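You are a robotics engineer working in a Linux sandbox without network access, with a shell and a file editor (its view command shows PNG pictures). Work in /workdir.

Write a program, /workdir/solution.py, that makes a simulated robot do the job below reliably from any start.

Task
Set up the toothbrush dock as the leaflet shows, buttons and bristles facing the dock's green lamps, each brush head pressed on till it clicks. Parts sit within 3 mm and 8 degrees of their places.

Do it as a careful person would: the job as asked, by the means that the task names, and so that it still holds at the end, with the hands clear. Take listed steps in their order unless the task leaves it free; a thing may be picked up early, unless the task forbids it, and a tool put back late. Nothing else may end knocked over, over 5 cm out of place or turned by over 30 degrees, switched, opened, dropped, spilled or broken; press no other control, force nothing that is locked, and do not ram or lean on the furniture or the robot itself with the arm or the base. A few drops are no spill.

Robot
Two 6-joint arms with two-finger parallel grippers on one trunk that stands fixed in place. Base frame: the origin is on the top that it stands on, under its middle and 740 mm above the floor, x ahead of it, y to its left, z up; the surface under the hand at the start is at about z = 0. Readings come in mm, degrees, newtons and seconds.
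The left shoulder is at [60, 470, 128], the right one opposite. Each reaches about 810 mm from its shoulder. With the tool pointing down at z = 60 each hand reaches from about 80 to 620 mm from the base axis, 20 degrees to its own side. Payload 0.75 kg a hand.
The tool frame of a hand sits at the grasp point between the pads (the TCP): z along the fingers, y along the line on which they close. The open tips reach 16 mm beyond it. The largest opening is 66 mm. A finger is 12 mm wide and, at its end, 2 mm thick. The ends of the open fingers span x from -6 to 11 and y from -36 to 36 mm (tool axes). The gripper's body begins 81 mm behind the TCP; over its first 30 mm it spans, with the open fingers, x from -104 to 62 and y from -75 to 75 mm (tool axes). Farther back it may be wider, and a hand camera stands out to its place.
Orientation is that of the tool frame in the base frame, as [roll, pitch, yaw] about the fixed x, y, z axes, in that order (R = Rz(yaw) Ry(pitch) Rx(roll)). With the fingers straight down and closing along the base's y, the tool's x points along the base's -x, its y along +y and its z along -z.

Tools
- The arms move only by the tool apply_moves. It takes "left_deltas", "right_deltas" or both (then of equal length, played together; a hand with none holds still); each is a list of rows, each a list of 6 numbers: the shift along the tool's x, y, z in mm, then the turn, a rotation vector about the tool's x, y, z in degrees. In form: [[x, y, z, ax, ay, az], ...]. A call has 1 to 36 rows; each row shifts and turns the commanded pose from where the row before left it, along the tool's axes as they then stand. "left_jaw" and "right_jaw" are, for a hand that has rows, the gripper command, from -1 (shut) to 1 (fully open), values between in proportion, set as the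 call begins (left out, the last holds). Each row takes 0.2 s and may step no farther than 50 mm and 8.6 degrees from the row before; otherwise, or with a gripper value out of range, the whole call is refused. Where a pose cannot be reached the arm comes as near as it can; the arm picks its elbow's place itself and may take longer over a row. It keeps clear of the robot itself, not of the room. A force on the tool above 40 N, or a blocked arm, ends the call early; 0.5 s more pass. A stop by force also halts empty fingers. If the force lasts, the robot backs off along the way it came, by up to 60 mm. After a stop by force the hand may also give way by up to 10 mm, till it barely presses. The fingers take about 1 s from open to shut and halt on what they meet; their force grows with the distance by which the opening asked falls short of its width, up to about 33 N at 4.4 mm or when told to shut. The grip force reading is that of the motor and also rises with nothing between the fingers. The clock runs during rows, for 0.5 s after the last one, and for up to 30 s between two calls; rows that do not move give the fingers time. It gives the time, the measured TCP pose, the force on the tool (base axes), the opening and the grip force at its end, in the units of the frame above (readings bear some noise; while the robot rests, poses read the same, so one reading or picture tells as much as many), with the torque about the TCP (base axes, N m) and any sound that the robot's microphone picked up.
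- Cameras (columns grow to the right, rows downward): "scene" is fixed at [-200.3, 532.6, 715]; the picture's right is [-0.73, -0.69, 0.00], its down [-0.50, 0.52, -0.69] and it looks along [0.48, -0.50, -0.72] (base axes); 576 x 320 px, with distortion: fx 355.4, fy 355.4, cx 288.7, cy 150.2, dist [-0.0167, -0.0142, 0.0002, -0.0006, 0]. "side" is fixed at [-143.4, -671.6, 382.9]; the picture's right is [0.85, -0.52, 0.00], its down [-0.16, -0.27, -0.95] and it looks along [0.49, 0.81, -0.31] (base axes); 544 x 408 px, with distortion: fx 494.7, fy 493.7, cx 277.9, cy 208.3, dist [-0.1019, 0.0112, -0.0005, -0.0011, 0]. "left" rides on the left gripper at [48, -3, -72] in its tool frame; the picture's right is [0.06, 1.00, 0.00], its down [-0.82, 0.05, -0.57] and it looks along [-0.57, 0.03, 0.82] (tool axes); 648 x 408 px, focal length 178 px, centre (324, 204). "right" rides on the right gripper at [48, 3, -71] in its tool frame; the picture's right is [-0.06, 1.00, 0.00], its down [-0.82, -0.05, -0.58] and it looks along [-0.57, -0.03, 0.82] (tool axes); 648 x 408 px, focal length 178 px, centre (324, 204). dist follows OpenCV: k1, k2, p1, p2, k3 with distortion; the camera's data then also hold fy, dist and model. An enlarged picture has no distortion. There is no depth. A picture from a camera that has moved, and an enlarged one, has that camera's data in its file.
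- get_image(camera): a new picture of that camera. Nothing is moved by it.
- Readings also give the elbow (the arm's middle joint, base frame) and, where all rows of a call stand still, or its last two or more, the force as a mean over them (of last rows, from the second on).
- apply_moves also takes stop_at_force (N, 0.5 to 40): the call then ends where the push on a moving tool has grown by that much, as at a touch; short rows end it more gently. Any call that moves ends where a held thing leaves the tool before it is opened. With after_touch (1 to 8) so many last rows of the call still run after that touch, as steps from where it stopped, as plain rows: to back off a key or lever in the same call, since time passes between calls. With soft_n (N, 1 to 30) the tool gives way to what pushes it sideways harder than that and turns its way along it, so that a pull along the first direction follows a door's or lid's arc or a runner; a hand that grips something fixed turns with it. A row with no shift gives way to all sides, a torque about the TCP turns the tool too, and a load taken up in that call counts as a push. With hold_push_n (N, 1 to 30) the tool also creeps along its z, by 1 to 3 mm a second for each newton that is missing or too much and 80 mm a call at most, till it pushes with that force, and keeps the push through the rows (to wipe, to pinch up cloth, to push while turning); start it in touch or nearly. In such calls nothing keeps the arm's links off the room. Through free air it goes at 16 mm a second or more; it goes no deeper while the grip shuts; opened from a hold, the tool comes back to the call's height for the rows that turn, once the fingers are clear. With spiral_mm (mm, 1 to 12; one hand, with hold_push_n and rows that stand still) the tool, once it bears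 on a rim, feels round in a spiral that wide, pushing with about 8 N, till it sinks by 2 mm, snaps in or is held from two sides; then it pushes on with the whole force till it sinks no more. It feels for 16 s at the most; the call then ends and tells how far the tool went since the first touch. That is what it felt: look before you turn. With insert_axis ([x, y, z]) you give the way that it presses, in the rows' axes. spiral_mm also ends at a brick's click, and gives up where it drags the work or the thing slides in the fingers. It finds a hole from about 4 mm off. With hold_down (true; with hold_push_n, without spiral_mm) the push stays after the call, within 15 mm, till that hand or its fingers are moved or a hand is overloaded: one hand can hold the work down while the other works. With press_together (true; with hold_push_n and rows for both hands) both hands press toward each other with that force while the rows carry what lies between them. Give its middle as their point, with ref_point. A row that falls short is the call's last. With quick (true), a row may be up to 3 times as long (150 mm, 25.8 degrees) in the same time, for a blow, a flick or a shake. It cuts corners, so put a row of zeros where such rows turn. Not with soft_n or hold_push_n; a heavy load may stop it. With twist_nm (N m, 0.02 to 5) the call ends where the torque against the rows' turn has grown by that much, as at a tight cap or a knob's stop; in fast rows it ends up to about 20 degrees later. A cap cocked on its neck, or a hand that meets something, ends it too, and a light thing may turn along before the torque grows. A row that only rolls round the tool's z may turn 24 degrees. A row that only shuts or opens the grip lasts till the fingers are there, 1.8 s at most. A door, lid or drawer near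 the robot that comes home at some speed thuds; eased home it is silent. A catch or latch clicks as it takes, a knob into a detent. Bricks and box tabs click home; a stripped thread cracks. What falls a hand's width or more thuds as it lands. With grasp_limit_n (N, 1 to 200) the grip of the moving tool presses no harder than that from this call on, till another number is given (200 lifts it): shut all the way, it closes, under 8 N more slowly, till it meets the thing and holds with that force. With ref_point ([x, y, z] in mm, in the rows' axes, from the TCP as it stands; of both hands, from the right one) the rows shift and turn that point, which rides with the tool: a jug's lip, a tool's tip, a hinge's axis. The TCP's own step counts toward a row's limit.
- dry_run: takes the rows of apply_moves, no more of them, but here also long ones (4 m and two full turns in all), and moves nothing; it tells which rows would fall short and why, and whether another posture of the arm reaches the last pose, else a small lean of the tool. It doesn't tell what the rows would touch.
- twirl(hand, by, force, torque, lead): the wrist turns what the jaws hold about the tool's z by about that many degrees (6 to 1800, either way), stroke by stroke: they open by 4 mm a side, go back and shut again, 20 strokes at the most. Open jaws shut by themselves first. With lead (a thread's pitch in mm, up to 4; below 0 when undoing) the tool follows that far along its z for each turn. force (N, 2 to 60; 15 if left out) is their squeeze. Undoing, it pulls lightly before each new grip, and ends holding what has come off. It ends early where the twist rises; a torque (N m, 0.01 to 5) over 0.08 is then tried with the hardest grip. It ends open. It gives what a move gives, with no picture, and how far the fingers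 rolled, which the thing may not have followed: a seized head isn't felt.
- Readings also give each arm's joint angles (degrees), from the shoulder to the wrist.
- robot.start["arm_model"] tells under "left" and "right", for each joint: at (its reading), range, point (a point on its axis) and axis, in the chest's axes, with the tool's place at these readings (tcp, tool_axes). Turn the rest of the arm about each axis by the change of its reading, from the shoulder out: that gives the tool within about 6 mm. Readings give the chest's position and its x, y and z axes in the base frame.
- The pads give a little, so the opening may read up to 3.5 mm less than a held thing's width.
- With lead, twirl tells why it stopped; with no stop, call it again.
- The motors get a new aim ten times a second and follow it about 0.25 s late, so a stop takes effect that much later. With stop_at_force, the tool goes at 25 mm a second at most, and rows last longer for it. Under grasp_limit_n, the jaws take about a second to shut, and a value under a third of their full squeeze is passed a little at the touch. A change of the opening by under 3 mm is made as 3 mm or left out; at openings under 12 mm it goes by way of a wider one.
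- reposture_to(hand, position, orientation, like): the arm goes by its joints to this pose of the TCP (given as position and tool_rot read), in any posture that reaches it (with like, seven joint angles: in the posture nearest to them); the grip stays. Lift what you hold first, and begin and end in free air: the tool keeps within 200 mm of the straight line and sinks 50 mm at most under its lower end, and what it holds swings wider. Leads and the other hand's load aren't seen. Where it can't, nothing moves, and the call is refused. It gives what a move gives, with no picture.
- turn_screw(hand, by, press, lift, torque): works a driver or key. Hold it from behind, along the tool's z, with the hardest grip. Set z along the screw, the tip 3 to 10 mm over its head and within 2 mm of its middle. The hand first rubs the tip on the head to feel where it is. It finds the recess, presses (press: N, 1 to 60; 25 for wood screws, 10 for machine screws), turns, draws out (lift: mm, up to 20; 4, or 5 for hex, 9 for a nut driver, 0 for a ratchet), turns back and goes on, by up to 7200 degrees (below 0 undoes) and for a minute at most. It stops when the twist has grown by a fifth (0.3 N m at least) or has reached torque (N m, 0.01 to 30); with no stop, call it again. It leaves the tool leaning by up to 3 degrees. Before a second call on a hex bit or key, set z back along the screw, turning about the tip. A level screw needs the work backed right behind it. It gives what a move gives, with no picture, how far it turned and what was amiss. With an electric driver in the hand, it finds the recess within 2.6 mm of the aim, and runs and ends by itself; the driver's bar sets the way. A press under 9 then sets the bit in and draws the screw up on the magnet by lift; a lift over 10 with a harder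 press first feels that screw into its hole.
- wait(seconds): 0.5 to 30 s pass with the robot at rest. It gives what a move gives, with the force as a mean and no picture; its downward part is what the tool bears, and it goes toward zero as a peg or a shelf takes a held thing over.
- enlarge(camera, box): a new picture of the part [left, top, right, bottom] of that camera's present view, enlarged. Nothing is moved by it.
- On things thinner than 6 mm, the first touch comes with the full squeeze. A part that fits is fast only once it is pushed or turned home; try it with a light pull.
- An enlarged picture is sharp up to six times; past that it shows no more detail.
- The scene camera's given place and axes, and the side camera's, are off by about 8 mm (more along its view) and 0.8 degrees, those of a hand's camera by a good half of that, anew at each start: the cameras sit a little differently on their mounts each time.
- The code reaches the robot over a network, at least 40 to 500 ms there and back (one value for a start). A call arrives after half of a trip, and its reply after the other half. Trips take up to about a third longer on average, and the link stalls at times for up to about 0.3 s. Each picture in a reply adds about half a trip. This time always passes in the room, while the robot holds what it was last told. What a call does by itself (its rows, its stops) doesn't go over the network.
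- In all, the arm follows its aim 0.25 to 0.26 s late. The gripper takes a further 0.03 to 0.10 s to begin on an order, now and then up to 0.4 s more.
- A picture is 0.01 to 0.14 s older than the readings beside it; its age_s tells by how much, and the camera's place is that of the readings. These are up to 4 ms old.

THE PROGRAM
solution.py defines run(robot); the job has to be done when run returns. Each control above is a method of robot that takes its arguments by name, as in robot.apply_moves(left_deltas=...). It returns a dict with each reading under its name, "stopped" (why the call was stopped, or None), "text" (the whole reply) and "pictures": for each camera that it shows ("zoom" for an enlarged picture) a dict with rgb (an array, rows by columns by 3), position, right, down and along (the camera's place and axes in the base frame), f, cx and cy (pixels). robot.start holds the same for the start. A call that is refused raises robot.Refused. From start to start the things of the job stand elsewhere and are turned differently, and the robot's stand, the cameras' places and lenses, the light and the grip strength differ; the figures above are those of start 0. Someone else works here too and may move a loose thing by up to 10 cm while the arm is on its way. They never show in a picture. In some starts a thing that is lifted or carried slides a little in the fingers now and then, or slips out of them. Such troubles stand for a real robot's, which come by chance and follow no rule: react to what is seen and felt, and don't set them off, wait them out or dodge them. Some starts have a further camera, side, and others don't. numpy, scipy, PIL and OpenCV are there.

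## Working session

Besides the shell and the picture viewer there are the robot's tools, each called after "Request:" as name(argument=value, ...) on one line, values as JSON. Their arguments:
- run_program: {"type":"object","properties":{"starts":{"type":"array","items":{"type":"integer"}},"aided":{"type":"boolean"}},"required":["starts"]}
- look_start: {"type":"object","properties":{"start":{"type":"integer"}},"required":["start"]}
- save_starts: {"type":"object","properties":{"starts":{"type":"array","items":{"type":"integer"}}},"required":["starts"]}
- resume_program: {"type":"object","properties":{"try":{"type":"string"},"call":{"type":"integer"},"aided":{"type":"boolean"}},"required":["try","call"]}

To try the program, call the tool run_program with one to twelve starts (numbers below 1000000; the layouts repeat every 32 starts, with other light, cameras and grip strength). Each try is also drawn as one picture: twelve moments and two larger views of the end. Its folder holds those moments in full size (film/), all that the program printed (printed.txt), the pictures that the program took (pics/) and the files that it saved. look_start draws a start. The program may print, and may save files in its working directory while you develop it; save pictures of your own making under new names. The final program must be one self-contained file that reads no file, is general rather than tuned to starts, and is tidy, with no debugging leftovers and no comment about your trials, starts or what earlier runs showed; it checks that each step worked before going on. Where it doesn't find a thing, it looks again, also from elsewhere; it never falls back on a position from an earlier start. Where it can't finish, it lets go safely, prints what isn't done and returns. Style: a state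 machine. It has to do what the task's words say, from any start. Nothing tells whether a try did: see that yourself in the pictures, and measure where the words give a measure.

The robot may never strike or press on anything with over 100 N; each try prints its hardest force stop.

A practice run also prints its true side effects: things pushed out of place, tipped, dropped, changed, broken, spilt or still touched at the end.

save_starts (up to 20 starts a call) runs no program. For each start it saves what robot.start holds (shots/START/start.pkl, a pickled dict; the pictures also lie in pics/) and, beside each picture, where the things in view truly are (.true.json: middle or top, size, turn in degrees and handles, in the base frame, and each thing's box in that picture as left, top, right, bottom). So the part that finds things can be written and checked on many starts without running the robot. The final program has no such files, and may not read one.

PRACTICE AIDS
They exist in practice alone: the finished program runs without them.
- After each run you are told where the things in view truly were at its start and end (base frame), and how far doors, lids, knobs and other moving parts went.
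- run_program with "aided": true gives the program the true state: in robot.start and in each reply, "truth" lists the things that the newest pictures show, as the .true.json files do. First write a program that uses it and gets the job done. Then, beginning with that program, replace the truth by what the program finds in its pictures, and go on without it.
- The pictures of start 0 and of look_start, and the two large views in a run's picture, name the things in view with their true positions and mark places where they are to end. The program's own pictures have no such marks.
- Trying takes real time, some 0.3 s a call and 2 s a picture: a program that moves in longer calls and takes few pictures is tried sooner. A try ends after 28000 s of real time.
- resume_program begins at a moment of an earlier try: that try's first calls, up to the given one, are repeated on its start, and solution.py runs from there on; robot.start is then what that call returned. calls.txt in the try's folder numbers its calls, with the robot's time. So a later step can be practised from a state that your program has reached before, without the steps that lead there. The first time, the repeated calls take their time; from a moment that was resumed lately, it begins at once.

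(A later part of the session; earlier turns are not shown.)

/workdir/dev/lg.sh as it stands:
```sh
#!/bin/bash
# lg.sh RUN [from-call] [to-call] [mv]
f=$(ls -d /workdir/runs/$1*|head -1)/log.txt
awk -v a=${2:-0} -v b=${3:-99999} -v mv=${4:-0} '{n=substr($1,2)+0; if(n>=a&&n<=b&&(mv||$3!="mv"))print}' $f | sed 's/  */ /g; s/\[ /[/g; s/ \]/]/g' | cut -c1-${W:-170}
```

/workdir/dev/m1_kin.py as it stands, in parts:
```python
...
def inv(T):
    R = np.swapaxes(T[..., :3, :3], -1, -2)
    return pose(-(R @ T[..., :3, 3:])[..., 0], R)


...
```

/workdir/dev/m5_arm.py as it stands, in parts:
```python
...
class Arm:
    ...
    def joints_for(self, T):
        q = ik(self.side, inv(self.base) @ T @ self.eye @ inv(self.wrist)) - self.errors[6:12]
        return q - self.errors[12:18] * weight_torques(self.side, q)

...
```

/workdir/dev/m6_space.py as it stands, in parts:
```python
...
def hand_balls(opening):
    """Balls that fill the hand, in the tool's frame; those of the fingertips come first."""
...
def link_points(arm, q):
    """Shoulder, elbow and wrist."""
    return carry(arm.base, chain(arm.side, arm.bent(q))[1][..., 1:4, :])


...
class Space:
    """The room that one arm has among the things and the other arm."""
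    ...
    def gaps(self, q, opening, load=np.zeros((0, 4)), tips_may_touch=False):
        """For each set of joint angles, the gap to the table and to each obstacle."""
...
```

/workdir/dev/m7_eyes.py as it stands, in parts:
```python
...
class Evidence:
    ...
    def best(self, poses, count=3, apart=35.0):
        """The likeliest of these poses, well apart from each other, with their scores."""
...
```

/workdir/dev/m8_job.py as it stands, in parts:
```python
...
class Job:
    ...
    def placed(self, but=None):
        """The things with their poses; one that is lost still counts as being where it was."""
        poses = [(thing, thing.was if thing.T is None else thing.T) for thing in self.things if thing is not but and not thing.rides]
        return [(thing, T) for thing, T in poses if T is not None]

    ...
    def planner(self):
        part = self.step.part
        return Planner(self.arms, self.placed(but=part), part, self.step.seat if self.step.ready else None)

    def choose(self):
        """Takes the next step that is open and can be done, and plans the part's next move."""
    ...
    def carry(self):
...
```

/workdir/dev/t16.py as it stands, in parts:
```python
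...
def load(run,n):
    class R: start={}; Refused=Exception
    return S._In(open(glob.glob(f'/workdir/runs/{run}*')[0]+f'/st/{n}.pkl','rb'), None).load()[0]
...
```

```bash
cd /workdir/dev && cat m6_space.py
```

```text
from m5_arm import *  # BUILD-DROP
from scipy.sparse.csgraph import dijkstra  # BUILD-TOP
# ---------------------------------------------------------------- free space and ways through it

FINGER_LEVELS = (2.0, 10.0, 20.0, 32.0, 46.0, 62.0, 80.0)   # mm from the tips
TIP_BALLS = 12
HAND_BALLS = np.array([(x, y, -97, 16) for x in (-18, 18) for y in (-46, -16, 16, 46)]
                      + [(52, 0, -81, 20), (-78, 0, -123, 29), (-45, 0, -132, 20), (0, 0, -135, 34), (0, 0, -172, 36), (0, 0, -205, 40)], float)
JOINT_COST = np.array([1.0, 1.0, 0.8, 0.4, 0.4, 0.3])
FAR = 60.0


def hand_balls(opening):
    """Balls that fill the hand, in the tool's frame; those of the fingertips come first."""
    balls = []
    for up in FINGER_LEVELS:
        radius = min(0.9 + 0.175 * up, 12.5)
        for x in np.linspace(-1.4 - 0.36 * min(up, 66) + radius, 8.6 + 0.2 * min(up, 66) - radius, 3):
            balls += [(x, s * (opening / 2 + 0.1 * up + radius), 16 - up, radius) for s in (-1, 1)]
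    return np.vstack([balls, HAND_BALLS])


def link_points(arm, q):
    """Shoulder, elbow and wrist."""
    return carry(arm.base, chain(arm.side, arm.bent(q))[1][..., 1:4, :])


def arm_rods(arm):
    """Rods that fill an arm: foot, turret, upper arm, forearm and hand."""
    shoulder, elbow, wrist = link_points(arm, arm.goal)
    foot, hand = shoulder * (1, 1, 0), carry(arm.tool_at(arm.goal), (0, 0, -50))
    return [(foot, foot + 45 * UP, 112), (foot, shoulder, 65), (shoulder, elbow, 55), (elbow, wrist, 50), (wrist, hand, 95)]


class Space:
    """The room that one arm has among the things and the other arm."""

    def __init__(self, arm, other, placed, floor=0.0):
        self.arm, self.floor = arm, floor
        placed = [(piece, T @ offset) for thing, T in placed for piece, offset in thing.pieces]
        self.boxes = [(inv(T @ place), half) for thing, T in placed for place, half in thing.boxes]
        self.rods = [(*carry(T, [a, b]), r) for thing, T in placed for a, b, r in thing.rods]
        self.rods += [(a, b, r + 20) for a, b, r in arm_rods(other)] if other else []
        self.own_base = arm_rods(arm)[:2]

    def gaps(self, q, opening, load=np.zeros((0, 4)), tips_may_touch=False):
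        """For each set of joint angles, the gap to the table and to each obstacle."""
        balls = np.vstack([hand_balls(opening), load])
        shoulder, elbow, wrist = np.moveaxis(link_points(self.arm, q), -2, 0)
        links = [elbow + k * (wrist - elbow) for k in (0, 0.2, 0.4, 0.6, 0.8)] + [shoulder + k * (elbow - shoulder) for k in (0.5, 0.75)]
        points = np.concatenate([carry(self.arm.tool_at(q), balls[:, :3]), np.stack(links, 1)], 1)
        radii = np.concatenate([balls[:, 3], (52, 45, 40, 40, 40, 45, 48)])
        heights = (points[..., 2] - radii)[:, TIP_BALLS if tips_may_touch else 0:-2]
        gaps = [heights.min(1) - self.floor] + [self._to_rod(points[:, :-7], radii[:-7], *rod) for rod in self.own_base]
        return np.minimum(np.column_stack(gaps + self._to_obstacles(points, radii)), FAR)

    def room_for(self, points, radii):
        """The least gap between each set of balls and the obstacles."""
        return np.min(self._to_obstacles(points, radii), 0)

    def _to_obstacles(self, points, radii):
        gaps = []
        low, high = points.min((0, 1)) - FAR - 50, points.max((0, 1)) + FAR + 50
        for back, half in self.boxes:
            local = np.abs(carry(back, points)) - half
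            gaps.append((np.sqrt(np.square(np.maximum(local, 0)).sum(-1)) - radii).min(1))
        for a, b, r in self.rods:
            near = (np.minimum(a, b) - r < high).all() and (np.maximum(a, b) + r > low).all()
            gaps.append(self._to_rod(points, radii, a, b, r) if near else np.full(len(points), FAR))
        return gaps

    @staticmethod
    def _to_rod(points, radii, a, b, r):
        d = points - a
        along = d @ (b - a)
        share = np.clip(along / ((b - a) @ (b - a)), 0, 1)
        square = np.einsum("ijk,ijk->ij", d, d) - 2 * share * along + share ** 2 * ((b - a) @ (b - a))
        return (np.sqrt(np.maximum(square, 0)) - r - radii).min(1)

    def route(self, start, end, opening, load=np.zeros((0, 4))):
        """A list of joint angles that leads from start to end, as wide of everything as it can, or None."""
        nodes = np.vstack([start, end, self._by_ways(start, end)])
        room = self.gaps(nodes, opening, load)
        for margin in (30.0, 18.0, 10.0):
            keep = room.min(1) >= margin
            keep[:2] = True
            path = self._search(nodes[keep], room[:2], margin, opening, load)
            if path is not None:
                return path
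        return None

    def _by_ways(self, start, end):
        shares, rises, outwards = mesh((0, 0.2, 0.5, 0.8, 1), (25, 70, 130, 200), (-130, -60, 0, 70))
        tools = self.arm.tool_at(start + shares[:, None] * (end - start))
        radial = unit((tools[:, :3, 3] - SHOULDER[self.arm.side]) * (1, 1, 0))
        regular = self.arm.joints_for(shifted(tools, rises[:, None] * UP + outwards[:, None] * radial))
        dice = np.random.default_rng(0)
        mixed = start + dice.random((90, 6)) * (end - start) + dice.normal(size=(90, 6)) * (10, 14, 18, 6, 12, 20) - (0, 12, 8, 0, 0, 0)
        nodes = np.vstack([regular, mixed])
        nodes = nodes[joint_room(nodes) > 0.5]
        leans = self.arm.tool_at(np.vstack([start, end, nodes]))[:, 2, 2]
        return nodes[leans[2:] < max(leans[0], leans[1], -0.85) + 0.05]

    def _search(self, nodes, end_room, margin, opening, load):
        cost = np.linalg.norm((nodes[:, None] - nodes[None]) * JOINT_COST, axis=2) + 6.0
        checked = set()
        for _ in range(70):
            total, before = dijkstra(cost, indices=0, return_predecessors=True)
            if not np.isfinite(total[1]):
                return None
            order = [1]
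            while order[0] != 0:
                order.insert(0, before[order[0]])
            for a, b in zip(order, order[1:]):
                if (a, b) not in checked:
                    sweep = np.abs(nodes[b] - nodes[a]) @ (8, 8, 7, 4, 5, 2)
                    shares = np.linspace(0, 1, 3 + int(sweep / 22))
                    needed = margin
                    for node, gone in ((a, shares), (b, 1 - shares)):
                        if node < 2:
                            needed = np.minimum(needed, end_room[node] - 2.5 + 0.06 * sweep * gone[:, None])
                    if (self.gaps(nodes[a] + shares[:, None] * (nodes[b] - nodes[a]), opening, load) < needed).any():
                        cost[a, b] = cost[b, a] = 0
                        break
                    checked.add((a, b))
            else:
                return list(nodes[order[1:]])
        return None


def posture_cost(q):
    """Dislike of joint limits and of a stretched arm; infinite out of reach."""
    room = joint_room(q)
    cost = 3 * ramp(room, 7, 0) ** 2 + 3 * ramp(q[..., 2], 45, 14) ** 2
    return np.where(room > 0.6, cost, np.inf)


# ---------------------------------------------------------------- grasps

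PAD = np.array([3.6, 0.0, 12.0])   # middle of the pads' ends, in the tool's frame
TILTS = (0, -10, 10, -20, 20, -28, 28, -35, 35, -41, 41, 47)


class Grasps:
    """Ways to hold a thing: tool poses in its frame, the widths held, the openings to come with, and their drawbacks."""

    def __init__(self, R, points, width, opening, cost):
        self.tools = pose(points - R @ PAD, R)
        self.width, self.opening, self.cost = (np.broadcast_to(v, len(R)).astype(float) for v in (width, opening, cost))

    def __add__(self, other):
        for name in ("tools", "width", "opening", "cost"):
            setattr(self, name, np.concatenate([getattr(self, name), getattr(other, name)]))
        return self


def pads_above(clear, tilt):
    """Height of the pads when the lowest corner of the fingertips is just clear of a level."""
    return clear + (16 - PAD[2]) * np.cos(np.radians(tilt)) + 5 * np.abs(np.sin(np.radians(tilt)))


def grasps_of(thing, T):
    """All grasps worth trying on a thing that lies or stands like this."""
    if thing.kind == "tray":
        return tray_grasps()
    if lies(T):
        return lying_grasps(thing, T)
    heading, tilt = mesh(np.arange(-180, 180, 10), TILTS)
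    R, off_front = tool_down(heading, tilt), np.abs(wrap(heading + 90))
    if thing.kind == "ring":
        pads = np.outer(pads_above(1.8, tilt), UP)
        return Grasps(R, pads, 23.0, 40.0, 0.0) + Grasps(R, pads, 23.0, 28.0, 12.0)
    if thing.kind == "head":
        return Grasps(R, np.outer(pads_above(14.0, tilt), UP), 15.0, 36.0, 0.6 * np.abs(np.cos(np.radians(off_front))))
    over_button = np.abs(off_front - 90) < 49
    return Grasps(R, np.outer(pads_above(106.0, tilt), UP), 26.5, 44.0, np.where(over_button, np.inf, 3.0 * (off_front > 90) + np.abs(np.sin(np.radians(off_front)))))


def lying_grasps(thing, T):
    """Grasps from above on a round part that has fallen over: slanting ones to stand it up, steep ones to move it."""
    turn, tilt, roll = mesh((0, 180), (37, 42, 47, 52, 60, 70, 80, 90, 100, 115, 130), (0, -11, 11, -22, 22))
    height, width = {"handle": (np.where(tilt < 65, 120.0, 75.0), 26.5), "head": (0 * tilt + 20.0, 14.5), "ring": (pads_above(1.8, tilt), 23.0)}[thing.kind]
    R = tool_down(np.degrees(np.arctan2(-T[2, 1], -T[2, 0])) + turn + roll, np.where(turn == 0, tilt, -tilt))
    opening = width + np.where(roll == 0, 18.0, 10.0)
    depth = np.minimum(0.06 * width, width / 2 - 4.5 - opening / 2 * np.abs(np.sin(np.radians(roll))))   # of the pads, past the axis
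    return Grasps(R, np.outer(height, UP) + depth[:, None] * R[:, :, 2] * (1, 1, 0), width, opening, (roll / 7) ** 2)


def laid_flat(thing, down):
    """The pose in which a round thing lies on the table, its middle over the origin, on the side that a direction in its frame points to."""
    R = spin(0, -90.0) @ spin(2, np.degrees(np.arctan2(down[0], down[1])))
    return pose(thing.size[0] / 2 * UP - R @ thing.middle, R)


def tray_grasps():
    x, heading, tilt = mesh((0, -20, 20, -45, 45, -70, 70), (0, 180), TILTS)
    grasps = Grasps(tool_down(heading, tilt), np.column_stack([x, 0 * x, pads_above(3.5, tilt)]), 56.0, FULL_OPENING, (x / 22) ** 2)
    x, y, heading, tilt = mesh((0, -35, 35, -70, 70), (-26.8, 26.8), (0, 180), TILTS)
    grasps += Grasps(tool_down(heading, tilt), np.column_stack([x, y, pads_above(4.5, tilt)]), 2.5, 20.0, 25 + (x / 22) ** 2)
    x, heading, tilt = mesh((-84.8, 84.8), (-90, 90), TILTS)
    return grasps + Grasps(tool_down(heading, tilt), np.column_stack([x, 0 * x, pads_above(4.5, tilt)]), 2.5, 20.0, 45.0)


# ---------------------------------------------------------------- choosing arm, grasp and, where needed, a place to put a part down on the way

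RISE_OVER = {"tray": 60.0, "handle": 88.0, "ring": 60.0, "head": 88.0}   # lift that clears a part, or takes it clear of its seat
RELAY_COST = 9.0


def likenesses_of(thing):
    """The turns about its axis that leave a thing as it was."""
    return pose(R=spin(2, np.arange(0.0, 360.0, {"ring": 10, "tray": 180}.get(thing.kind, 360))))


def lean_cost(tools):
    return (np.degrees(np.arccos(np.clip(-tools[..., 2, 2], -1, 1))) / 15) ** 2


def reach_cost(arm, tools, rise):
    return posture_cost(arm.joints_for(tools)) + 0.3 * posture_cost(arm.joints_for(shifted(tools, rise * UP))) + lean_cost(tools)


def hand_cost(space, tools, openings, rise):
    """Cost of having the open hand at each of these poses; infinite where it doesn't fit or reach."""
    cost = reach_cost(space.arm, tools, rise)
    for opening in np.unique(openings):
        rows = np.flatnonzero((openings == opening) & np.isfinite(cost))
        if len(rows):
            gaps = space.gaps(space.arm.joints_for(tools[rows]), opening, tips_may_touch=True)
            cost[rows] += np.where(gaps.min(1) < 1.5, np.inf, (6 * ramp(gaps, 18, 0) ** 3).sum(1))
    return cost


class Plan:
    """One move of a part by one arm: to its seat, or else to a spot on the table."""

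    def __init__(self, cost, arm, grasps, k, spot=None):
        self.cost, self.arm, self.spot = cost, arm, spot
        self.tool, self.width, self.opening = grasps.tools[k], grasps.width[k], grasps.opening[k]


class Planner:
    def __init__(self, arms, others, part, seat):
        self.arms, self.others, self.part, self.seat = arms, others, part, seat
        self.rise = RISE_OVER[part.kind]

    def space(self, arm, T):
        return Space(arm, None, self.others + [(self.part, T)])

    def costs_at(self, arm, T, grasps, rows=slice(None)):
        return hand_cost(self.space(arm, T), T @ grasps.tools[rows], grasps.opening[rows], self.rise)

    def seat_costs(self, arm, grasps):
        """For each grasp, the cost at the seat, with the part turned in the best of the ways that look alike."""
        if self.seat is None:
            return grasps.cost
        cost = self.costs_at(arm, self.seat, grasps) + grasps.cost
        keys = [list(zip(map(np.ndarray.tobytes, (turn @ grasps.tools).round(3) + 0.0), grasps.opening)) for turn in likenesses_of(self.part)]
        known = dict(zip(keys[0], cost))
        return np.min([[known.get(key, np.inf) for key in twins] for twins in keys], 0)

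    def best(self, barred=(), aside=False):
        """The cheapest plan, or None, to the seat or else just aside; barred lists (arm, tool pose in the part's frame) that did not work."""
        grasps, picks, plans = grasps_of(self.part, self.part.T), {}, []
        for arm in self.arms:
            picks[arm] = self.costs_at(arm, self.part.T, grasps) + 0.3 * grasps.cost
            for tool in [tool for who, tool in barred if who is arm]:
                picks[arm] += 20.0 * (np.abs(grasps.tools - tool)[:, :3, :3].max((1, 2)) < 0.3)
            if np.isfinite(picks[arm]).any():
                total = picks[arm] + (np.inf if aside else self.seat_costs(arm, grasps))
                plans.append(Plan(total.min(), arm, grasps, total.argmin()))
        least = min(cost.min() for cost in picks.values())
        if plans and min(plan.cost for plan in plans) > least + RELAY_COST:
            standing = grasps_of(self.part, EYE)
            seats = {arm: self.seat_costs(arm, standing) for arm in self.arms}
            plans += self.relays(grasps, picks, EYE, standing, seats)
            if lies(self.part.T) and self.part.kind != "ring":
                then = min(cost.min() for cost in seats.values()) + RELAY_COST + lean_cost(grasps.tools)
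                plans += self.relays(grasps, picks, laid_flat(self.part, -self.part.T[2, :3]), grasps, dict.fromkeys(self.arms, then))
        return min((plan for plan in plans if np.isfinite(plan.cost)), key=lambda plan: plan.cost, default=None)

    def free_spots(self, rest):
        """Poses on the table where the part, in this way of resting, is clear of everything, and how crowded they are."""
        x, y, yaw = mesh(np.arange(100, 470, 35), np.arange(-385, 390, 35), np.arange(0, 360, 360 if self.part.kind == "ring" else 30))
        spots = pose(np.column_stack([x, y, 0 * x]), spin(2, yaw)) @ rest
        room = Space(self.arms[0], None, self.others).room_for(carry(spots, self.part.balls[:, :3]), self.part.balls[:, 3])
        return spots[room > 18], 3 * ramp(room[room > 18], FAR, 18) ** 2

    def spot_for(self, arm, opening):
        """The best spot for the part as the arm now holds it, upright if that can be done, or None."""
        spot = self._spot_for(arm, opening, EYE)
        if spot is None and self.part.kind != "tray":
            spot = self._spot_for(arm, opening, laid_flat(self.part, arm.in_hand[2, :3]))
        return spot

    def _spot_for(self, arm, opening, rest):
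        spots, crowding = self.free_spots(rest)
        tools = spots @ inv(arm.in_hand)
        hope = reach_cost(arm, tools, self.rise) + crowding + np.linalg.norm(spots[:, :3, 3] - self.part.T[:3, 3], axis=1) / 100
        rows = np.argsort(hope)[:25]
        cost = [hope[k] + hand_cost(self.space(arm, spots[k]), tools[k, None], np.array([opening]), self.rise)[0] for k in rows]
        return spots[rows[np.argmin(cost)]] if np.isfinite(cost).any() else None

    def relays(self, grasps, picks, rest, later, later_costs):
        """Plans that put the part down on the way, given each arm's costs of taking it now and of going on with the later grasps."""
        spots, crowding = self.free_spots(rest)
        legs = [[self._leg(arm, held, costs[arm], spots) for arm in self.arms] for held, costs in ((grasps, picks), (later, later_costs))]
        hope = crowding + sum(np.min([leg[-1] for leg in pair], 0) for pair in legs)
        plans, tried = [], []
        for s in np.argsort(hope):
            if not np.isfinite(hope[s]) or len(tried) > 40 or any(plan.cost < hope[s] + RELAY_COST + 1.5 for plan in plans):
                break
            if sum(np.array_equal(spots[s, :3, 3], place) for place in tried) >= 3:
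                continue
            tried.append(spots[s, :3, 3])
            first, second = ([(cost + self.costs_at(arm, spots[s], held, rows), arm, rows) for arm, held, rows, cost, _ in pair if len(rows)] for pair in legs)
            total, arm, rows = min(first, key=lambda leg: leg[0].min())
            plans.append(Plan(total.min() + min(leg[0].min() for leg in second) + crowding[s] + RELAY_COST, arm, grasps, rows[total.argmin()], spots[s]))
        return plans

    def _leg(self, arm, grasps, cost, spots):
        """The most promising grasps for one leg of a relay, and the least that the leg may cost at each spot."""
        rows = np.argsort(cost)[:min(48, np.isfinite(cost).sum())]
        rows = rows[::1 + len(rows) // 25]
        hope = (reach_cost(arm, spots[:, None] @ grasps.tools[rows], self.rise) + cost[rows]).min(1) if len(rows) else np.full(len(spots), np.inf)
        return arm, grasps, rows, cost[rows], hope
```

View /workdir/runs/032_start25/film.png

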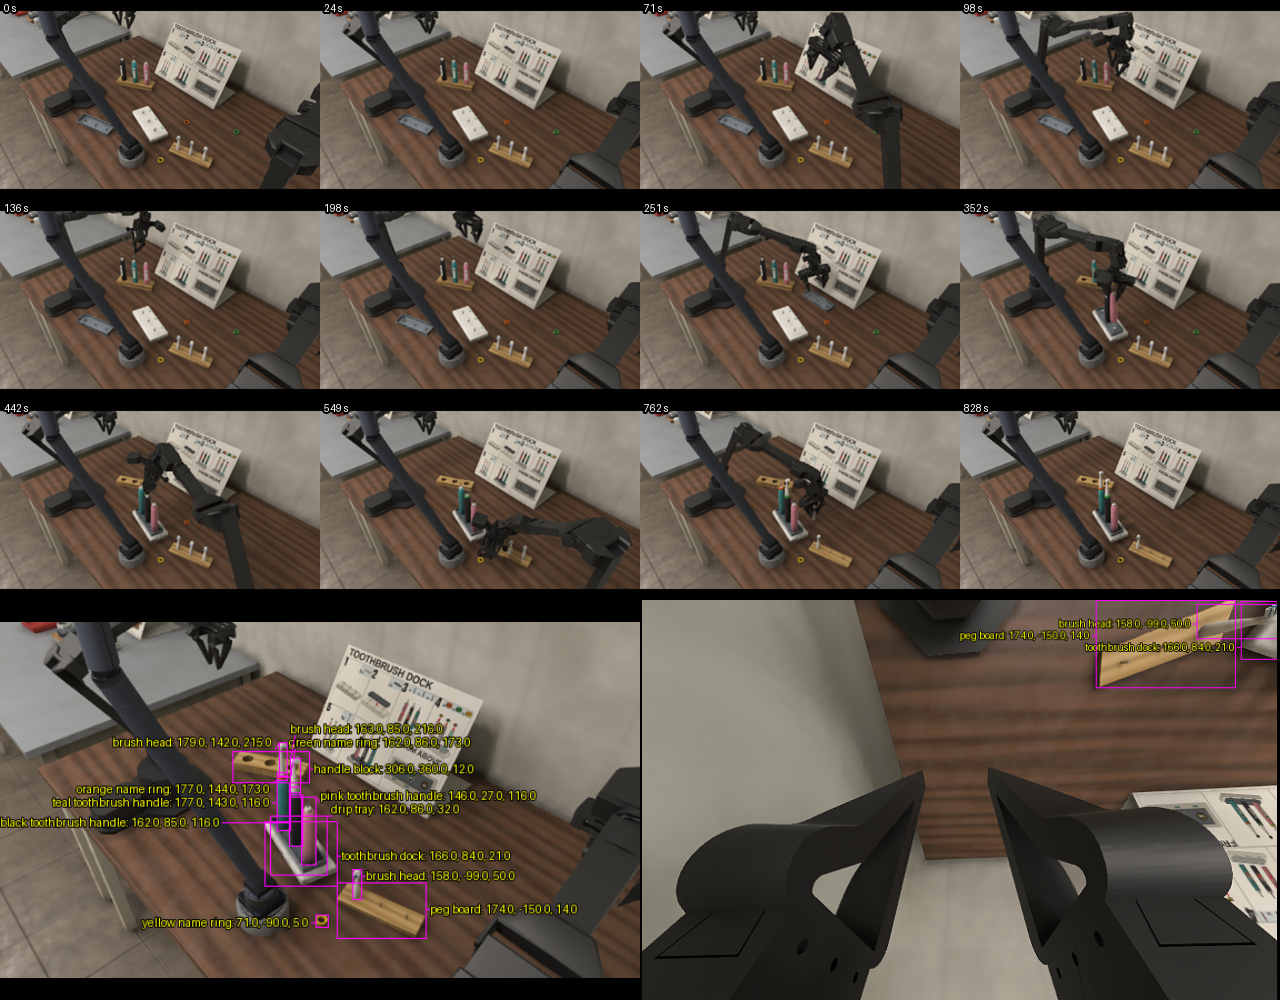

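```bash
cd /workdir/dev && cat t16.py; cat > t47.py <<'EOF'
from t16 import *
import sys
job,state=load('032_start25',268)[:2]
print(state)
arm=job.arms[1]
job.choose()
p=job.plan; part=job.step.part
T=part.T@p.tool
print(np.round(T,2))
for t in job.things:
    if t.T is not None and t.kind in('head',):
        for z in (0,30,60,t.top):
            print(t.name,z,carry(inv(T),carry(t.T,(0,0,z))).round())
sp=Space(arm,None,job.placed())
print(sp.gaps(arm.joints_for(T)[None],p.opening,tips_may_touch=True).round())
print(link_points(arm,arm.joints_for(T)).round())
EOF
python3 t47.py; W=200 ./lg.sh 032_start25 279 287 1 | cut -c1-220 | grep -v "fit\|grasp off\|settle" | head
```

```text
import sys, importlib.util, numpy as np
spec=importlib.util.spec_from_file_location('sol','/workdir/solution.py'); S=importlib.util.module_from_spec(spec); sys.modules['sol']=S
import os; os.chdir('/tmp'); spec.loader.exec_module(S)
import glob
def load(run,n):
    class R: start={}; Refused=Exception
    return S._In(open(glob.glob(f'/workdir/runs/{run}*')[0]+f'/st/{n}.pkl','rb'), None).load()[0]
if __name__=='__main__':
  for n in (62,84,102,124):
    job=load('018',n); a=job.arms[1]; q=a.q
    sh,el,wr=S.link_points(a,q); b=S.hand_balls(66); P=S.carry(a.tool,b[:,:3])
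    g=[S.Space._to_rod(P[None,k:k+1],b[k:k+1,3],sh,el,0)[0] for k in range(len(P))]
    print(n,q.round(),sh.round(),el.round(),wr.round(),a.tool[:3,3].round(),min(g),b[np.argmin(g)], job.space(a).gaps(q[None],66)[0,:3])
[279 t472] mv r 28 [79. -100. 73.] err [-0.06 -0.48 -0.24 -0.35 0.44 0.41] cmd [-0.16 -0.46 -0.03 0.03 0.19 0.53] q [74. -2. 131. 49. 35. 98.] F [0. 1. 1.] w 40.4 
[281 t474] mv r 5 [79. -100. 25.] err [0.06 -0.3 -0.08 0.17 -0.16 -0.23] cmd [-0. -0.3 0.15 0.51 -0.37 -0.35] q [74. 6. 134. 64. 29. 81.] F [-0. 0. 1.] w 40.4 
[282 t476] mv r 4 [79. -95. 22.] err [-0.38 0.67 0.32 0.25 0.31 1.2] cmd [-0.24 0.49 0.51 0.68 0.01 0.94] q [74. 7. 134. 67. 28. 76.] F [-1. -2. 13.] w 40.4 
[284 t477] mv r 5 [80. -94. 23.] err [-0.2 0.61 0.28 -0.69 0.4 2.13] cmd [-0.06 0.43 0.48 -0.25 0.09 1.87] q [74. 7. 135. 68. 27. 75.] F [-1. -2. 14.] w 40.4 
[286 t479] mv r 5 [81. -95. 22.] err [-0.14 0.7 0.13 -0.51 0.74 1.71] cmd [0. 0.52 0.33 -0.08 0.44 1.45] q [74. 7. 135. 68. 27. 75.] F [-1. -2. 12.] w 40.4 
[287 t479] INTERRUPTED the fingers do not get round the part
[287 t479] STATE RECOVER yellow ring real 427 cpu 33Traceback (most recent call last):
  File "/workdir/dev/t47.py", line 3, in <module>
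    job,state=load('032_start25',268)[:2]
              ~~~~~~~~~~~~~~~~~~~~~~~^^^^
TypeError: 'Job' object is not subscriptable
```

```bash
cd /workdir/dev && cat > t47.py <<'EOF'
from t16 import *
globals().update({k:v for k,v in vars(S).items() if not k.startswith('__')})
job=load('032_start25',268)
arm=job.arms[1]
job.eyes.robot=None
job.step=[s for s in job.steps if s.part.name=='yellow ring'][0]
p=job.planner().best(); part=job.step.part
T=part.T@p.tool
print(np.round(T,2))
for t in job.things:
    if t.T is not None and t.kind in('head',):
        for z in (0,30,60,t.top):
            print(t.name,z,carry(t.T,(0,0,z)).round(),carry(inv(T),carry(t.T,(0,0,z))).round())
sp=Space(arm,None,job.placed())
print(sp.gaps(arm.joints_for(T)[None],p.opening,tips_may_touch=True).round())
print(link_points(arm,arm.joints_for(T)).round())
b=hand_balls(40); P=carry(T,b[:,:3]); print((P[:,2]-b[:,3]).round())
EOF
python3 t47.py; sed -n 1,120p m4_parts.py
```

```text
[[  0.41  -0.87  -0.29  75.45]
 [ -0.71  -0.5    0.5  -93.64]
 [ -0.57  -0.    -0.82  20.79]
 [  0.     0.     0.     1.  ]]
brush head 1 0 [ 193. -206.   13.] [133. -45. -83.]
brush head 1 30 [ 193. -206.   43.] [ 115.  -45. -108.]
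brush head 1 60 [ 193. -206.   73.] [  98.  -45. -132.]
brush head 1 82.5 [ 193. -206.   95.] [  85.  -45. -151.]
brush head 2 0 [ 159. -103.   12.] [ 45. -68. -22.]
brush head 2 30 [ 159. -103.   42.] [ 28. -68. -46.]
brush head 2 60 [ 159. -103.   72.] [ 11. -68. -71.]
brush head 2 82.5 [ 159. -103.   95.] [ -2. -68. -89.]
brush head 3 0 [ 176. -155.   13.] [ 89. -56. -53.]
brush head 3 30 [ 176. -155.   43.] [ 72. -56. -77.]
brush head 3 60 [ 176. -155.   73.] [  55.  -56. -102.]
brush head 3 82.5 [ 176. -155.   95.] [  42.  -56. -120.]
[[15. 60. 60. 60. 60. 60. 19. 60. 60. 60. 60. 60. 55. 60. 60. 60. 60. 60. 43. 29. 60. 60. 60. 60. 60. 60. 60.  9. 60. 54. 54.  8.  5. 14.  9.]]
[[  60. -469.  129.]
 [  84. -374.  418.]
 [ 133. -193.  184.]]
[  9.   9.   6.   6.   4.   4.  15.  15.  12.  12.   9.   9.  22.  22.  19.  18.  15.  15.  31.  31.  27.  27.  23.  22.  42.  42.  36.  36.  31.  31.  54.  54.  47.  47.  41.  41.  68.  68.  62.  62.  55.  55.  95.
  95.  95.  94.  74.  74.  74.  74.  37. 137. 135.  97. 126. 149.]
from m3_edge import *  # BUILD-DROP
# ---------------------------------------------------------------- the things of the job (mm; buttons, bristles and lamps face -y)

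FACING_FRONT = spin(0, 90.0)
DOCK_TOP, POST_PITCH, POST_Y, POST_TOP = 24.0, 60.0, 5.4, 42.0
TRAY_FLOOR = 4.0
SHOULDER_TOP, COLLAR_TOP, SHAFT_TOP = 140.2, 149.3, 175.0
PANEL_MIDDLE = np.array([0, -12, 81.3])
BRUSH_TOP = 255.0   # of a finished brush on the dock
BRUSHES = ((PINK, YELLOW), (BLACK, GREEN), (TEAL, ORANGE))   # handle and ring, from the left as the lamps face you
COLOUR_NAMES = {PINK: "pink", BLACK: "black", TEAL: "teal", YELLOW: "yellow", GREEN: "green", ORANGE: "orange"}


def dock_shape():
    shape = Shape().box((200, 85, 22), (0, 0, DOCK_TOP - 11), ROUNDED, 4, 6.55)
    for k in (-1, 0, 1):
        shape.patch((15.8, 3.84), pose((k * POST_PITCH, -31, DOCK_TOP + 0.2)), LAMP, 1.5)
    return shape


def tray_shape():
    shape = Shape().box((172, 56, 16), (0, 0, 8), SLATE, 4, 1.0, solid=False).patch((166.7, 50.7), pose((0, 0, 15.55)), WHITE, 4, hollow=True)
    for k in (-1, 0, 1):
        shape.circle(5.45, TRAY_FLOOR, (0, 1), (-1, 0), SLATE, 28, marking=True, frame=pose((k * POST_PITCH, 0, 0)))
    for k in (-1, 1):
        shape.solid(box_corners((171.4, 1.9, 15.4), (0, k * 26.75, 8))).solid(box_corners((1.9, 55.4, 15.4), (k * 84.75, 0, 8)))
    return shape.solid(box_corners((171.4, 55.4, 3.4), (0, 0, 2)))


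def handle_shape(colour, panel=True):
    shape = Shape().turned([(12.0, 0), (13.9, 3), (13.9, 30), (14.0, 60), (13.9, 90), (13.25, 115), (11.85, 139), (10.6, SHOULDER_TOP)], colour, 2.5, 32)
    shape.thin_below(85.0, 0 if colour == BLACK else 1)   # seen from above, its glossy flanks mirror what lies around
    shape.turned([(6.55, SHOULDER_TOP), (6.55, COLLAR_TOP - 1.1), (5.45, COLLAR_TOP)], WHITE, 1.7)
    shape.turned([(2.04, COLLAR_TOP), (2.04, SHAFT_TOP - 0.6), (1.44, SHAFT_TOP)], STEEL, 1.7, 12)
    if panel:
        shape.box((10.55, 5, 61.5), PANEL_MIDDLE, WHITE, 2, 0.8)
        for side in (-1, 1):
            for (y0, z0), (y1, z1) in (((-12.8, 53), (-12.7, 90)), ((-12.7, 90), (-12.15, 110))):
                shape.line((side * 5.275, y0, z0), (side * 5.275, y1, z1), (side, 0, 0), (0, -1, 0), colour, 2, marking=True)
        shape.circle(4.55, 15.1, (0, 1), (1, 0), BUTTON, 16, marking=True, frame=pose((0, 0, 100.3), FACING_FRONT))
    return shape


def ring_shape(colour):
    shape = Shape().turned([(11.05, 0), (11.5, 0.45), (11.5, 8.55), (11.05, 9)], colour, 1.6, 56)
    shape.bore = radius, low, high = 6.92, 0.85, 8.15
    shape.circle(radius + low, 9, (0, 1), (-1, 1), colour, 40)
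    return shape.circle(radius, high, (-1, 1), (-1, 0), colour, 40).circle(radius, low, (-1, 0), (-1, -1), colour, 40)


def head_shape():
    shape = Shape(plain=True).turned([(7.7, 0), (7.7, 6.5), (7.52, 14.5), (6.8, 24.5), (5.73, 35.5), (4.25, 47.5), (3.55, 56.5), (3.6, 65.5)], SHADED, 2)
    cup = pose((0, 0, 71), FACING_FRONT)
    return shape.turned([(4.4, -3.6), (6.55, -1.5), (6.55, 3.9)], SHADED, 1.3, frame=cup).turned([(6.0, 3.9), (6.0, 11.35)], SHADED, 1.3, frame=cup)


def finger_shape(width):
    """Both fingers in the tool's frame at an opening."""
    shape = Shape()
    for s in (-1, 1):
        y = s * (width / 2 - 0.08)
        front, back, outer = np.array([8.6, y, 16]), np.array([-1.4, y, 16]), np.array([8.6, y + s * 1.75, 16])
        rise_front, rise_back = np.array([0.201, s * 0.448, -1]), np.array([-0.359, s * 0.101, -1])
        shape.line(outer + rise_front, outer + 22 * rise_front, (1, 0, -0.3), (0, s, 1), BLACK, 0.7, marking=True)
        shape.line(front - (0.7, 0, 0), back + (0.7, 0, 0), (0, -s * 0.3, -1), (0, -s, 1), BLACK, 0.4, marking=True)
        shape.line(back + rise_back, back + 40 * rise_back, (1, 0, 0), (-0.3, -s, 0), BLACK, 1.2, marking=True)
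    return shape


def finger_hull(width, side):
    return np.array([(x, side * (width / 2 + y), 16 - up) for up in (0, 85)
                     for x in (-1.4 - 0.36 * up, 8.6 + 0.2 * up) for y in (0.1 * up, 1.75 + 0.45 * up)])


def finger_cover(width):
    """What the fingers hide from the hand's camera, in the tool's frame."""
    return Shape().solid(finger_hull(width, -1)).solid(finger_hull(width, 1))


def balls_along(a, b, radius, count):
    return np.column_stack([np.linspace(a, b, count), np.full(count, radius)])


def around(radius, heights, count):
    a, z = mesh(np.arange(count) * 2 * np.pi / count, heights)
    return np.column_stack([radius * np.cos(a), radius * np.sin(a), z])


def slab_probes(size, z):
    """Points on a flat thing and points just beside it."""
    x, y = mesh(np.linspace(-1, 1, 8) * (size[0] / 2 - 9), np.linspace(-1, 1, 3) * (size[1] / 2 - 9))
    inner = np.column_stack([x, y, 0 * x + z])
    x, y = np.hstack([mesh(np.linspace(-0.85, 0.85, 7), (-1, 1)), mesh((-1, 1), np.linspace(-0.6, 0.6, 4))])
    return inner, np.column_stack([x * (size[0] / 2 + 14), y * (size[1] / 2 + 14), 0 * x + size[2] / 2])


class Thing:
    """Something on the table: how it looks, the room it takes (boxes, rods and balls) and where it is."""

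    def __init__(self, name, kind, shape, stuff, size, probes, boxes=None, rods=(), balls=np.zeros((0, 4))):
        self.name, self.kind, self.shape, self.stuff, self.size = name, kind, shape, stuff, np.array(size, float)
        self.inner, self.outer = probes
        self.middle = self.size * UP / 2
        self.boxes = [(pose(self.middle), self.size / 2)] if boxes is None else boxes
        self.rods, self.balls = rods, balls
        self.T = None          # pose, while it is known
        self.was = None        # its pose before it was lost
        self.misses = 0        # searches in a row that did not find it
        self.fell_at = None    # where it left the fingers, if it did
        self.faced = True      # whether it is known where its front is
        self.faceless = None   # of a handle: its shape without the panel
        self.level = None      # its height, while it stands upright on something known
        self.rests_on = None   # the thing that carries it, if it isn't the table
        self.riders = {}       # the things that sit fast on it, with their poses in its frame
        self.mark = None       # its number in the calibration
        self.last_view = None  # the arm that last measured it, and its joint angles then
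        self.holder = None     # the holder that it comes in
        self.slots = []        # of a holder: where its parts stand

    @property
```

```bash
cd /workdir/dev && W=200 ./lg.sh 032_start21 189 245 | grep -E "STATE|pink|judge|align" | grep -v "STATE\|PLAN" | sed -E 's/ tilt=.*//' | cut -c1-175; echo; W=200 ./lg.sh 032_start21 305 700 | grep -E "pink|head 2" | grep -v "STATE\|PLAN\|survey" | sed -E 's/ tilt=.*//' | cut -c1-175
```

```text
[189 t374] fit 60 pink handle l share 0.95 n 144 miss 0.23 sur 0.6 f 915 moved [-0.4 -0.19 -0.54 0.11 0.04 0.] true [284.0, 279.0, 93.0] -110
[189 t374] panel pink handle False 0.84 12.0 0.84 True
[189 t374] fit 61 pink handle l share 0.93 n 217 miss 0.29 sur 0.4 f 915 moved [0.02 0.06 -0.12 0.01 0. 1.33] true [284.0, 279.0, 93.0] -110
[191 t379] fit 62 pink handle l share 0.89 n 136 miss 0.38 sur 0.8 f 816 moved [0.7 -0.52 -0.61 0.09 0.05 -0.] true [284.0, 279.0, 93.0] -110
[191 t379] panel pink handle True 0.61 6.0 0.61 False
[191 t379] fit 63 pink handle l share 0.88 n 136 miss 0.38 sur 0.2 f 816 moved [0.01 -0.01 -0.14 -0.02 -0.02 0.] true [284.0, 279.0, 93.0] -110
[196 t388] fit 64 pink handle l share 0.83 n 177 miss 0.54 sur 1.8 f 280 moved [0.21 -0.16 -0.63 -0.13 -0.06 -2.51] true [284.0, 279.0, 93.0] -110
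[196 t388] panel pink handle True 0.57 3.0 0.57 False
[199 t393] fit 65 pink handle l share 0.78 n 158 miss 0.44 sur 0.8 f 267 moved [0.42 0.08 0.04 0.13 -0.22 -0.8] true [285.0, 279.0, 150.0] -110
[199 t393] fit 66 pink handle l share 0.83 n 165 miss 0.40 sur 1.7 f 267 moved [0.64 -0.17 0.05 0.06 -0.3 -8.27] true [285.0, 279.0, 150.0] -110
[201 t397] fit 67 pink handle l share 0.79 n 108 miss 0.37 sur 0.1 f 267 moved [0.19 0.02 -0.06 0.02 -0.06 0.] true [354.0, 82.0, 174.0] -173
[201 t397] fit 68 pink handle l share 0.80 n 109 miss 0.38 sur 2.3 f 267 moved [0.25 -0.03 -0.08 0. -0.09 -0.02] true [354.0, 82.0, 174.0] -173
[208 t407] fit 70 pink handle l share 0.79 n 107 miss 0.35 sur 0.1 f 267 moved [-0.2 0.13 0.02 0.05 0.08 0.] true [353.0, 84.0, 134.0] -173
[208 t407] fit 71 pink handle l share 0.78 n 106 miss 0.41 sur 0.1 f 267 moved [-0.24 0.12 -0.27 0.01 0.03 0.] true [353.0, 84.0, 134.0] -173
[209 t407] align 0 [-1.48 -0.51 0.84 0.06 0.37 -0.03]
[214 t416] fit 73 pink handle l share 0.80 n 109 miss 0.37 sur 0.0 f 267 moved [-0.06 0.02 -0. -0. 0.02 -0.] true [352.0, 83.0, 133.0] -173
[214 t416] fit 74 pink handle l share 0.79 n 107 miss 0.36 sur 0.0 f 267 moved [-0.08 0.02 -0.01 -0. 0.02 -0.] true [352.0, 83.0, 133.0] -173
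[215 t416] align 1 [0.61 0.53 -0.58 0.09 -0.11 -0.14]
[223 t429] fit 76 pink handle l share 0.88 n 143 miss 0.33 sur 1.2 f 814 moved [0.13 -1. -1.8 0.1 -0.01 0.01] true [352.0, 84.0, 116.0] -173
[223 t429] panel pink handle True 0.44 15.0 0.4 False
[223 t429] fit 77 pink handle l share 0.88 n 142 miss 0.36 sur 0.2 f 814 moved [-0.02 -0.02 -0.14 -0.01 0.01 7.] true [352.0, 84.0, 116.0] -173
[224 t429] judge pink handle [0.09 -0.85 -0.25 0.04 -0.09 22.24] False 22.24
[226 t432] fit 79 pink handle l share 0.85 n 138 miss 0.41 sur 0.3 f 831 moved [-0.38 -0.49 -0.18 -0.04 -0.05 0.] true [352.0, 84.0, 116.0] -173
[226 t432] panel pink handle True 0.01 36.0 0.0 False
[232 t442] fit 80 pink handle l share 0.70 n 156 miss 0.53 sur 0.6 f 289 moved [0.38 0.11 -0.37 -0.03 -0.12 0.55] true [352.0, 84.0, 116.0] -173
[232 t442] panel pink handle True 0.07 -3.0 0.07 False
[239 t454] fit 82 pink handle l share 0.87 n 142 miss 0.34 sur 0.5 f 810 moved [-0.11 -1.01 -0.1 0.11 0.05 0.01] true [352.0, 84.0, 116.0] 165
[239 t454] panel pink handle True 0.13 -3.0 0.13 False
[240 t454] judge pink handle [0.17 -0.92 -0.17 0.09 -0.07 0.38] True 0.38

[323 t594] fit 119 pink handle l share 0.95 n 136 miss 0.24 sur 0.3 f 688 moved [0.12 -0.16 -0.18 -0.03 0.05 -0.] true [352.0, 84.0, 116.0] 165
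[323 t594] panel pink handle True 0.0 -180.0 0.0 False
[339 t618] fit 123 pink handle l share 0.96 n 44 miss 0.42 sur 0.3 f 774 moved [0.24 0.14 -0.16 0.01 -0.07 0.] true [352.0, 84.0, 116.0] 165
[339 t618] panel pink handle True 0.0 -180.0 0.0 False
[446 t808] fit 166 brush head 2 l share 1.00 n 60 miss 0.35 sur 1.0 f 1071 moved [0.66 0.54 0.79 0. -0.14 -0.94] true [334.0, -46.0, 50.0] -86
[450 t815] fit 167 brush head 2 l share 0.98 n 102 miss 0.32 sur 0.7 f 462 moved [-0.21 0.11 -0.27 0.03 -0.19 0.7] true [334.0, -46.0, 50.0] -86
[453 t820] fit 168 brush head 2 l share 0.98 n 88 miss 0.32 sur 0.5 f 436 moved [0. -0.24 -0.09 -0.05 -0.24 -0.23] true [334.0, -46.0, 111.0] -86
[453 t820] fit 169 brush head 2 l share 0.97 n 87 miss 0.32 sur 0.2 f 436 moved [0. -0.26 -0.09 -0.07 -0.24 -0.27] true [334.0, -46.0, 111.0] -86
[457 t832] fit 170 brush head 2 l share 0.94 n 76 miss 0.40 sur 2.6 f 434 moved [-0.2 -0.37 0.03 -1.2 0.57 -2.72] true [376.0, 86.0, 276.0] 178
[457 t832] fit 171 brush head 2 l share 0.97 n 78 miss 0.41 sur 0.9 f 434 moved [-0.22 -0.4 -0.02 -1.23 0.62 -3.38] true [376.0, 86.0, 276.0] 178
[458 t832] fit 172 pink handle l share 0.88 n 134 miss 0.42 sur 0.5 f 837 moved [-0.14 0.44 0.01 0.24 0.11 0.] true [352.0, 84.0, 116.0] 165
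[458 t832] panel pink handle True 0.0 -180.0 0.0 False
[463 t840] fit 173 brush head 2 l share 0.97 n 78 miss 0.36 sur 0.3 f 452 moved [0.03 -0. -0. -0. 0.01 -0.37] true [351.0, 86.0, 244.0] -179
[463 t840] fit 174 brush head 2 l share 0.96 n 77 miss 0.36 sur 0.1 f 452 moved [0.03 -0. -0.02 -0.01 0.01 -0.45] true [351.0, 86.0, 244.0] -179
[467 t847] fit 175 brush head 2 l share 0.99 n 79 miss 0.39 sur 0.2 f 452 moved [0. 0.02 -0.01 0.02 0.02 -0.19] true [351.0, 86.0, 246.0] -179
[467 t847] fit 176 brush head 2 l share 0.99 n 80 miss 0.39 sur 0.1 f 452 moved [0. 0.02 -0.03 0.02 0.03 -0.22] true [351.0, 86.0, 246.0] -179
[470 t851] fit 177 brush head 2 l share 0.97 n 77 miss 0.36 sur 0.1 f 453 moved [-0.01 -0.02 0.03 -0.02 0.02 -0.05] true [351.0, 86.0, 245.0] -178
[470 t851] fit 178 brush head 2 l share 0.97 n 77 miss 0.35 sur 0.0 f 453 moved [-0.01 -0.02 0.02 -0.02 0.02 -0.07] true [351.0, 86.0, 245.0] -178
[477 t861] fit 179 brush head 2 l share 0.98 n 79 miss 0.36 sur 0.1 f 453 moved [0. 0. -0.02 0.01 0.02 -0.09] true [350.0, 89.0, 233.0] -178
[477 t861] fit 180 brush head 2 l share 0.95 n 77 miss 0.37 sur 0.0 f 453 moved [-0. 0. -0.02 0.01 0.02 -0.1] true [350.0, 89.0, 233.0] -178
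[484 t872] fit 181 brush head 2 l share 0.97 n 78 miss 0.34 sur 0.2 f 453 moved [-0.03 0.03 -0.02 0.01 0.05 -0.23] true [352.0, 86.0, 223.0] -178
[484 t872] fit 182 brush head 2 l share 0.97 n 78 miss 0.35 sur 0.1 f 453 moved [-0.04 0.03 -0.02 0.02 0.05 -0.25] true [352.0, 86.0, 223.0] -178
[490 t882] fit 183 brush head 2 l share 0.98 n 60 miss 0.33 sur 0.8 f 1071 moved [-0.13 0.21 0.54 -0.73 -0.49 0.11] true [352.0, 86.0, 215.0] -179
[491 t882] fit 184 pink handle l share 0.92 n 60 miss 0.29 sur 0.3 f 1004 moved [0.09 0.06 0.09 0.18 -0.02 0.] true [352.0, 84.0, 116.0] 164
[491 t882] panel pink handle True 0.0 -180.0 0.0 False
[491 t882] judge brush head 2 [0.11 0.01 0.46 -0.68 -0.36 -0.15] True 0.0
[582 t1052] fit 220 pink handle l share 0.69 n 196 miss 0.38 sur 0.8 f 972 moved [0.19 -0.95 -0.17 -0.07 0.01 -1.74] true [352.0, 84.0, 116.0] 164
[582 t1052] panel pink handle True 0.95 -15.0 0.91 True
[582 t1052] fit 221 pink handle l share 0.91 n 259 miss 0.61 sur 0.5 f 972 moved [-0.05 0.07 0.3 0.07 0.02 -0.1] true [352.0, 84.0, 116.0] 164
[583 t1052] fit 222 brush head 2 l share 0.99 n 94 miss 0.45 sur 4.8 f 1043 moved [0.05 -0.61 0.01 -0.12 0. 14.35] true [352.0, 86.0, 215.0] -179
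[583 t1052] judge brush head 2 [0.05 -0.61 -0.12 -0.12 -0.01 14.2] True 0.0
[584 t1052] judge pink handle [0.4 -0.95 -0.1 -0.13 -0.12 -16.54] False -9.44
[590 t1067] fit 227 pink handle l share 0.89 n 226 miss 0.41 sur 0.6 f 436 moved [0.95 -0.94 0.11 0.02 -0.03 -1.25] true [352.0, 84.0, 116.0] 164
[590 t1067] panel pink handle True 0.74 3.0 0.74 True
[594 t1074] fit 228 pink handle l share 0.83 n 207 miss 0.55 sur 1.5 f 216 moved [0.3 0.01 -0.33 -0.62 0.5 0.63] true [351.0, 84.0, 116.0] 164
[594 t1074] panel pink handle True 0.75 3.0 0.75 True
[598 t1080] fit 229 pink handle l share 0.80 n 206 miss 0.53 sur 0.9 f 232 moved [-0.14 -0.12 -0.54 -0.38 -0.18 0.09] true [352.0, 84.0, 116.0] 164
[598 t1080] panel pink handle True 0.75 3.0 0.75 True
[600 t1082] fit 230 pink handle l share 0.85 n 218 miss 0.47 sur 1.0 f 230 moved [-0.28 0.13 -0.67 -0.34 -0.08 0.14] true [352.0, 84.0, 116.0] 164
[600 t1082] panel pink handle True 0.75 3.0 0.75 True
[603 t1091] fit 231 pink handle l share 0.94 n 239 miss 0.52 sur 0.5 f 437 moved [0.18 0.26 -0.21 0.16 -0.03 -0.79] true [352.0, 84.0, 116.0] 164
[603 t1091] panel pink handle True 0.93 0.0 0.93 True
[606 t1095] fit 232 pink handle l share 0.97 n 245 miss 0.51 sur 1.1 f 232 moved [0.29 -0.08 -0.62 -0.32 -0.33 0.22] true [352.0, 83.0, 116.0] 164
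[606 t1095] panel pink handle True 0.94 0.0 0.94 True
[609 t1099] fit 233 pink handle l share 0.94 n 237 miss 0.54 sur 1.0 f 233 moved [-0.14 0.23 -0.31 -0.5 -0.21 -0.06] true [352.0, 83.0, 116.0] 164
[609 t1099] panel pink handle True 0.95 0.0 0.95 True
[611 t1102] fit 234 pink handle l share 0.96 n 249 miss 0.51 sur 1.2 f 235 moved [0.12 0.04 -0.7 -0.35 -0.44 0.37] true [352.0, 83.0, 116.0] 164
[611 t1102] panel pink handle True 0.93 0.0 0.93 True
[614 t1108] fit 235 pink handle l share 0.93 n 197 miss 0.62 sur 0.5 f 447 moved [-0.34 0.46 -0.29 0.14 -0.02 0.3] true [352.0, 83.0, 116.0] 164
[614 t1108] panel pink handle True 0.7 0.0 0.7 True
[617 t1113] fit 236 pink handle l share 0.94 n 239 miss 0.56 sur 1.0 f 210 moved [0.35 -0.42 -0.49 -0.48 -0.04 0.19] true [352.0, 83.0, 116.0] 164
[617 t1113] panel pink handle True 0.95 0.0 0.95 True
[624 t1124] fit 238 pink handle l share 0.94 n 183 miss 0.42 sur 0.6 f 440 moved [-0.06 -1.05 -0.04 0.11 -0.02 -0.97] true [352.0, 84.0, 116.0] 174
[624 t1124] panel pink handle True 0.7 3.0 0.7 True
[625 t1124] judge pink handle [-0.19 -1.04 -0.04 0.11 -0.03 -8.27] True -1.17
[635 t1150] fit 246 pink handle l share 0.90 n 247 miss 0.55 sur 0.5 f 919 moved [-0.46 -1.02 -0.09 0. -0.01 0.] true [352.0, 84.0, 116.0] 174
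[635 t1150] panel pink handle True 0.94 0.0 0.94 True
[636 t1150] fit 247 brush head 2 l share 0.98 n 98 miss 0.31 sur 1.2 f 976 moved [-0.63 -0.92 -0.11 0.14 -0.11 2.65] true [352.0, 86.0, 215.0] -169
[636 t1150] judge brush head 2 [-0.38 -1.05 -0.02 0.16 -0.08 16.85] True 0.0
[637 t1150] judge pink handle [0.22 -1.06 -0.27 -0.18 -0.11 -8.44] True -0.01
```

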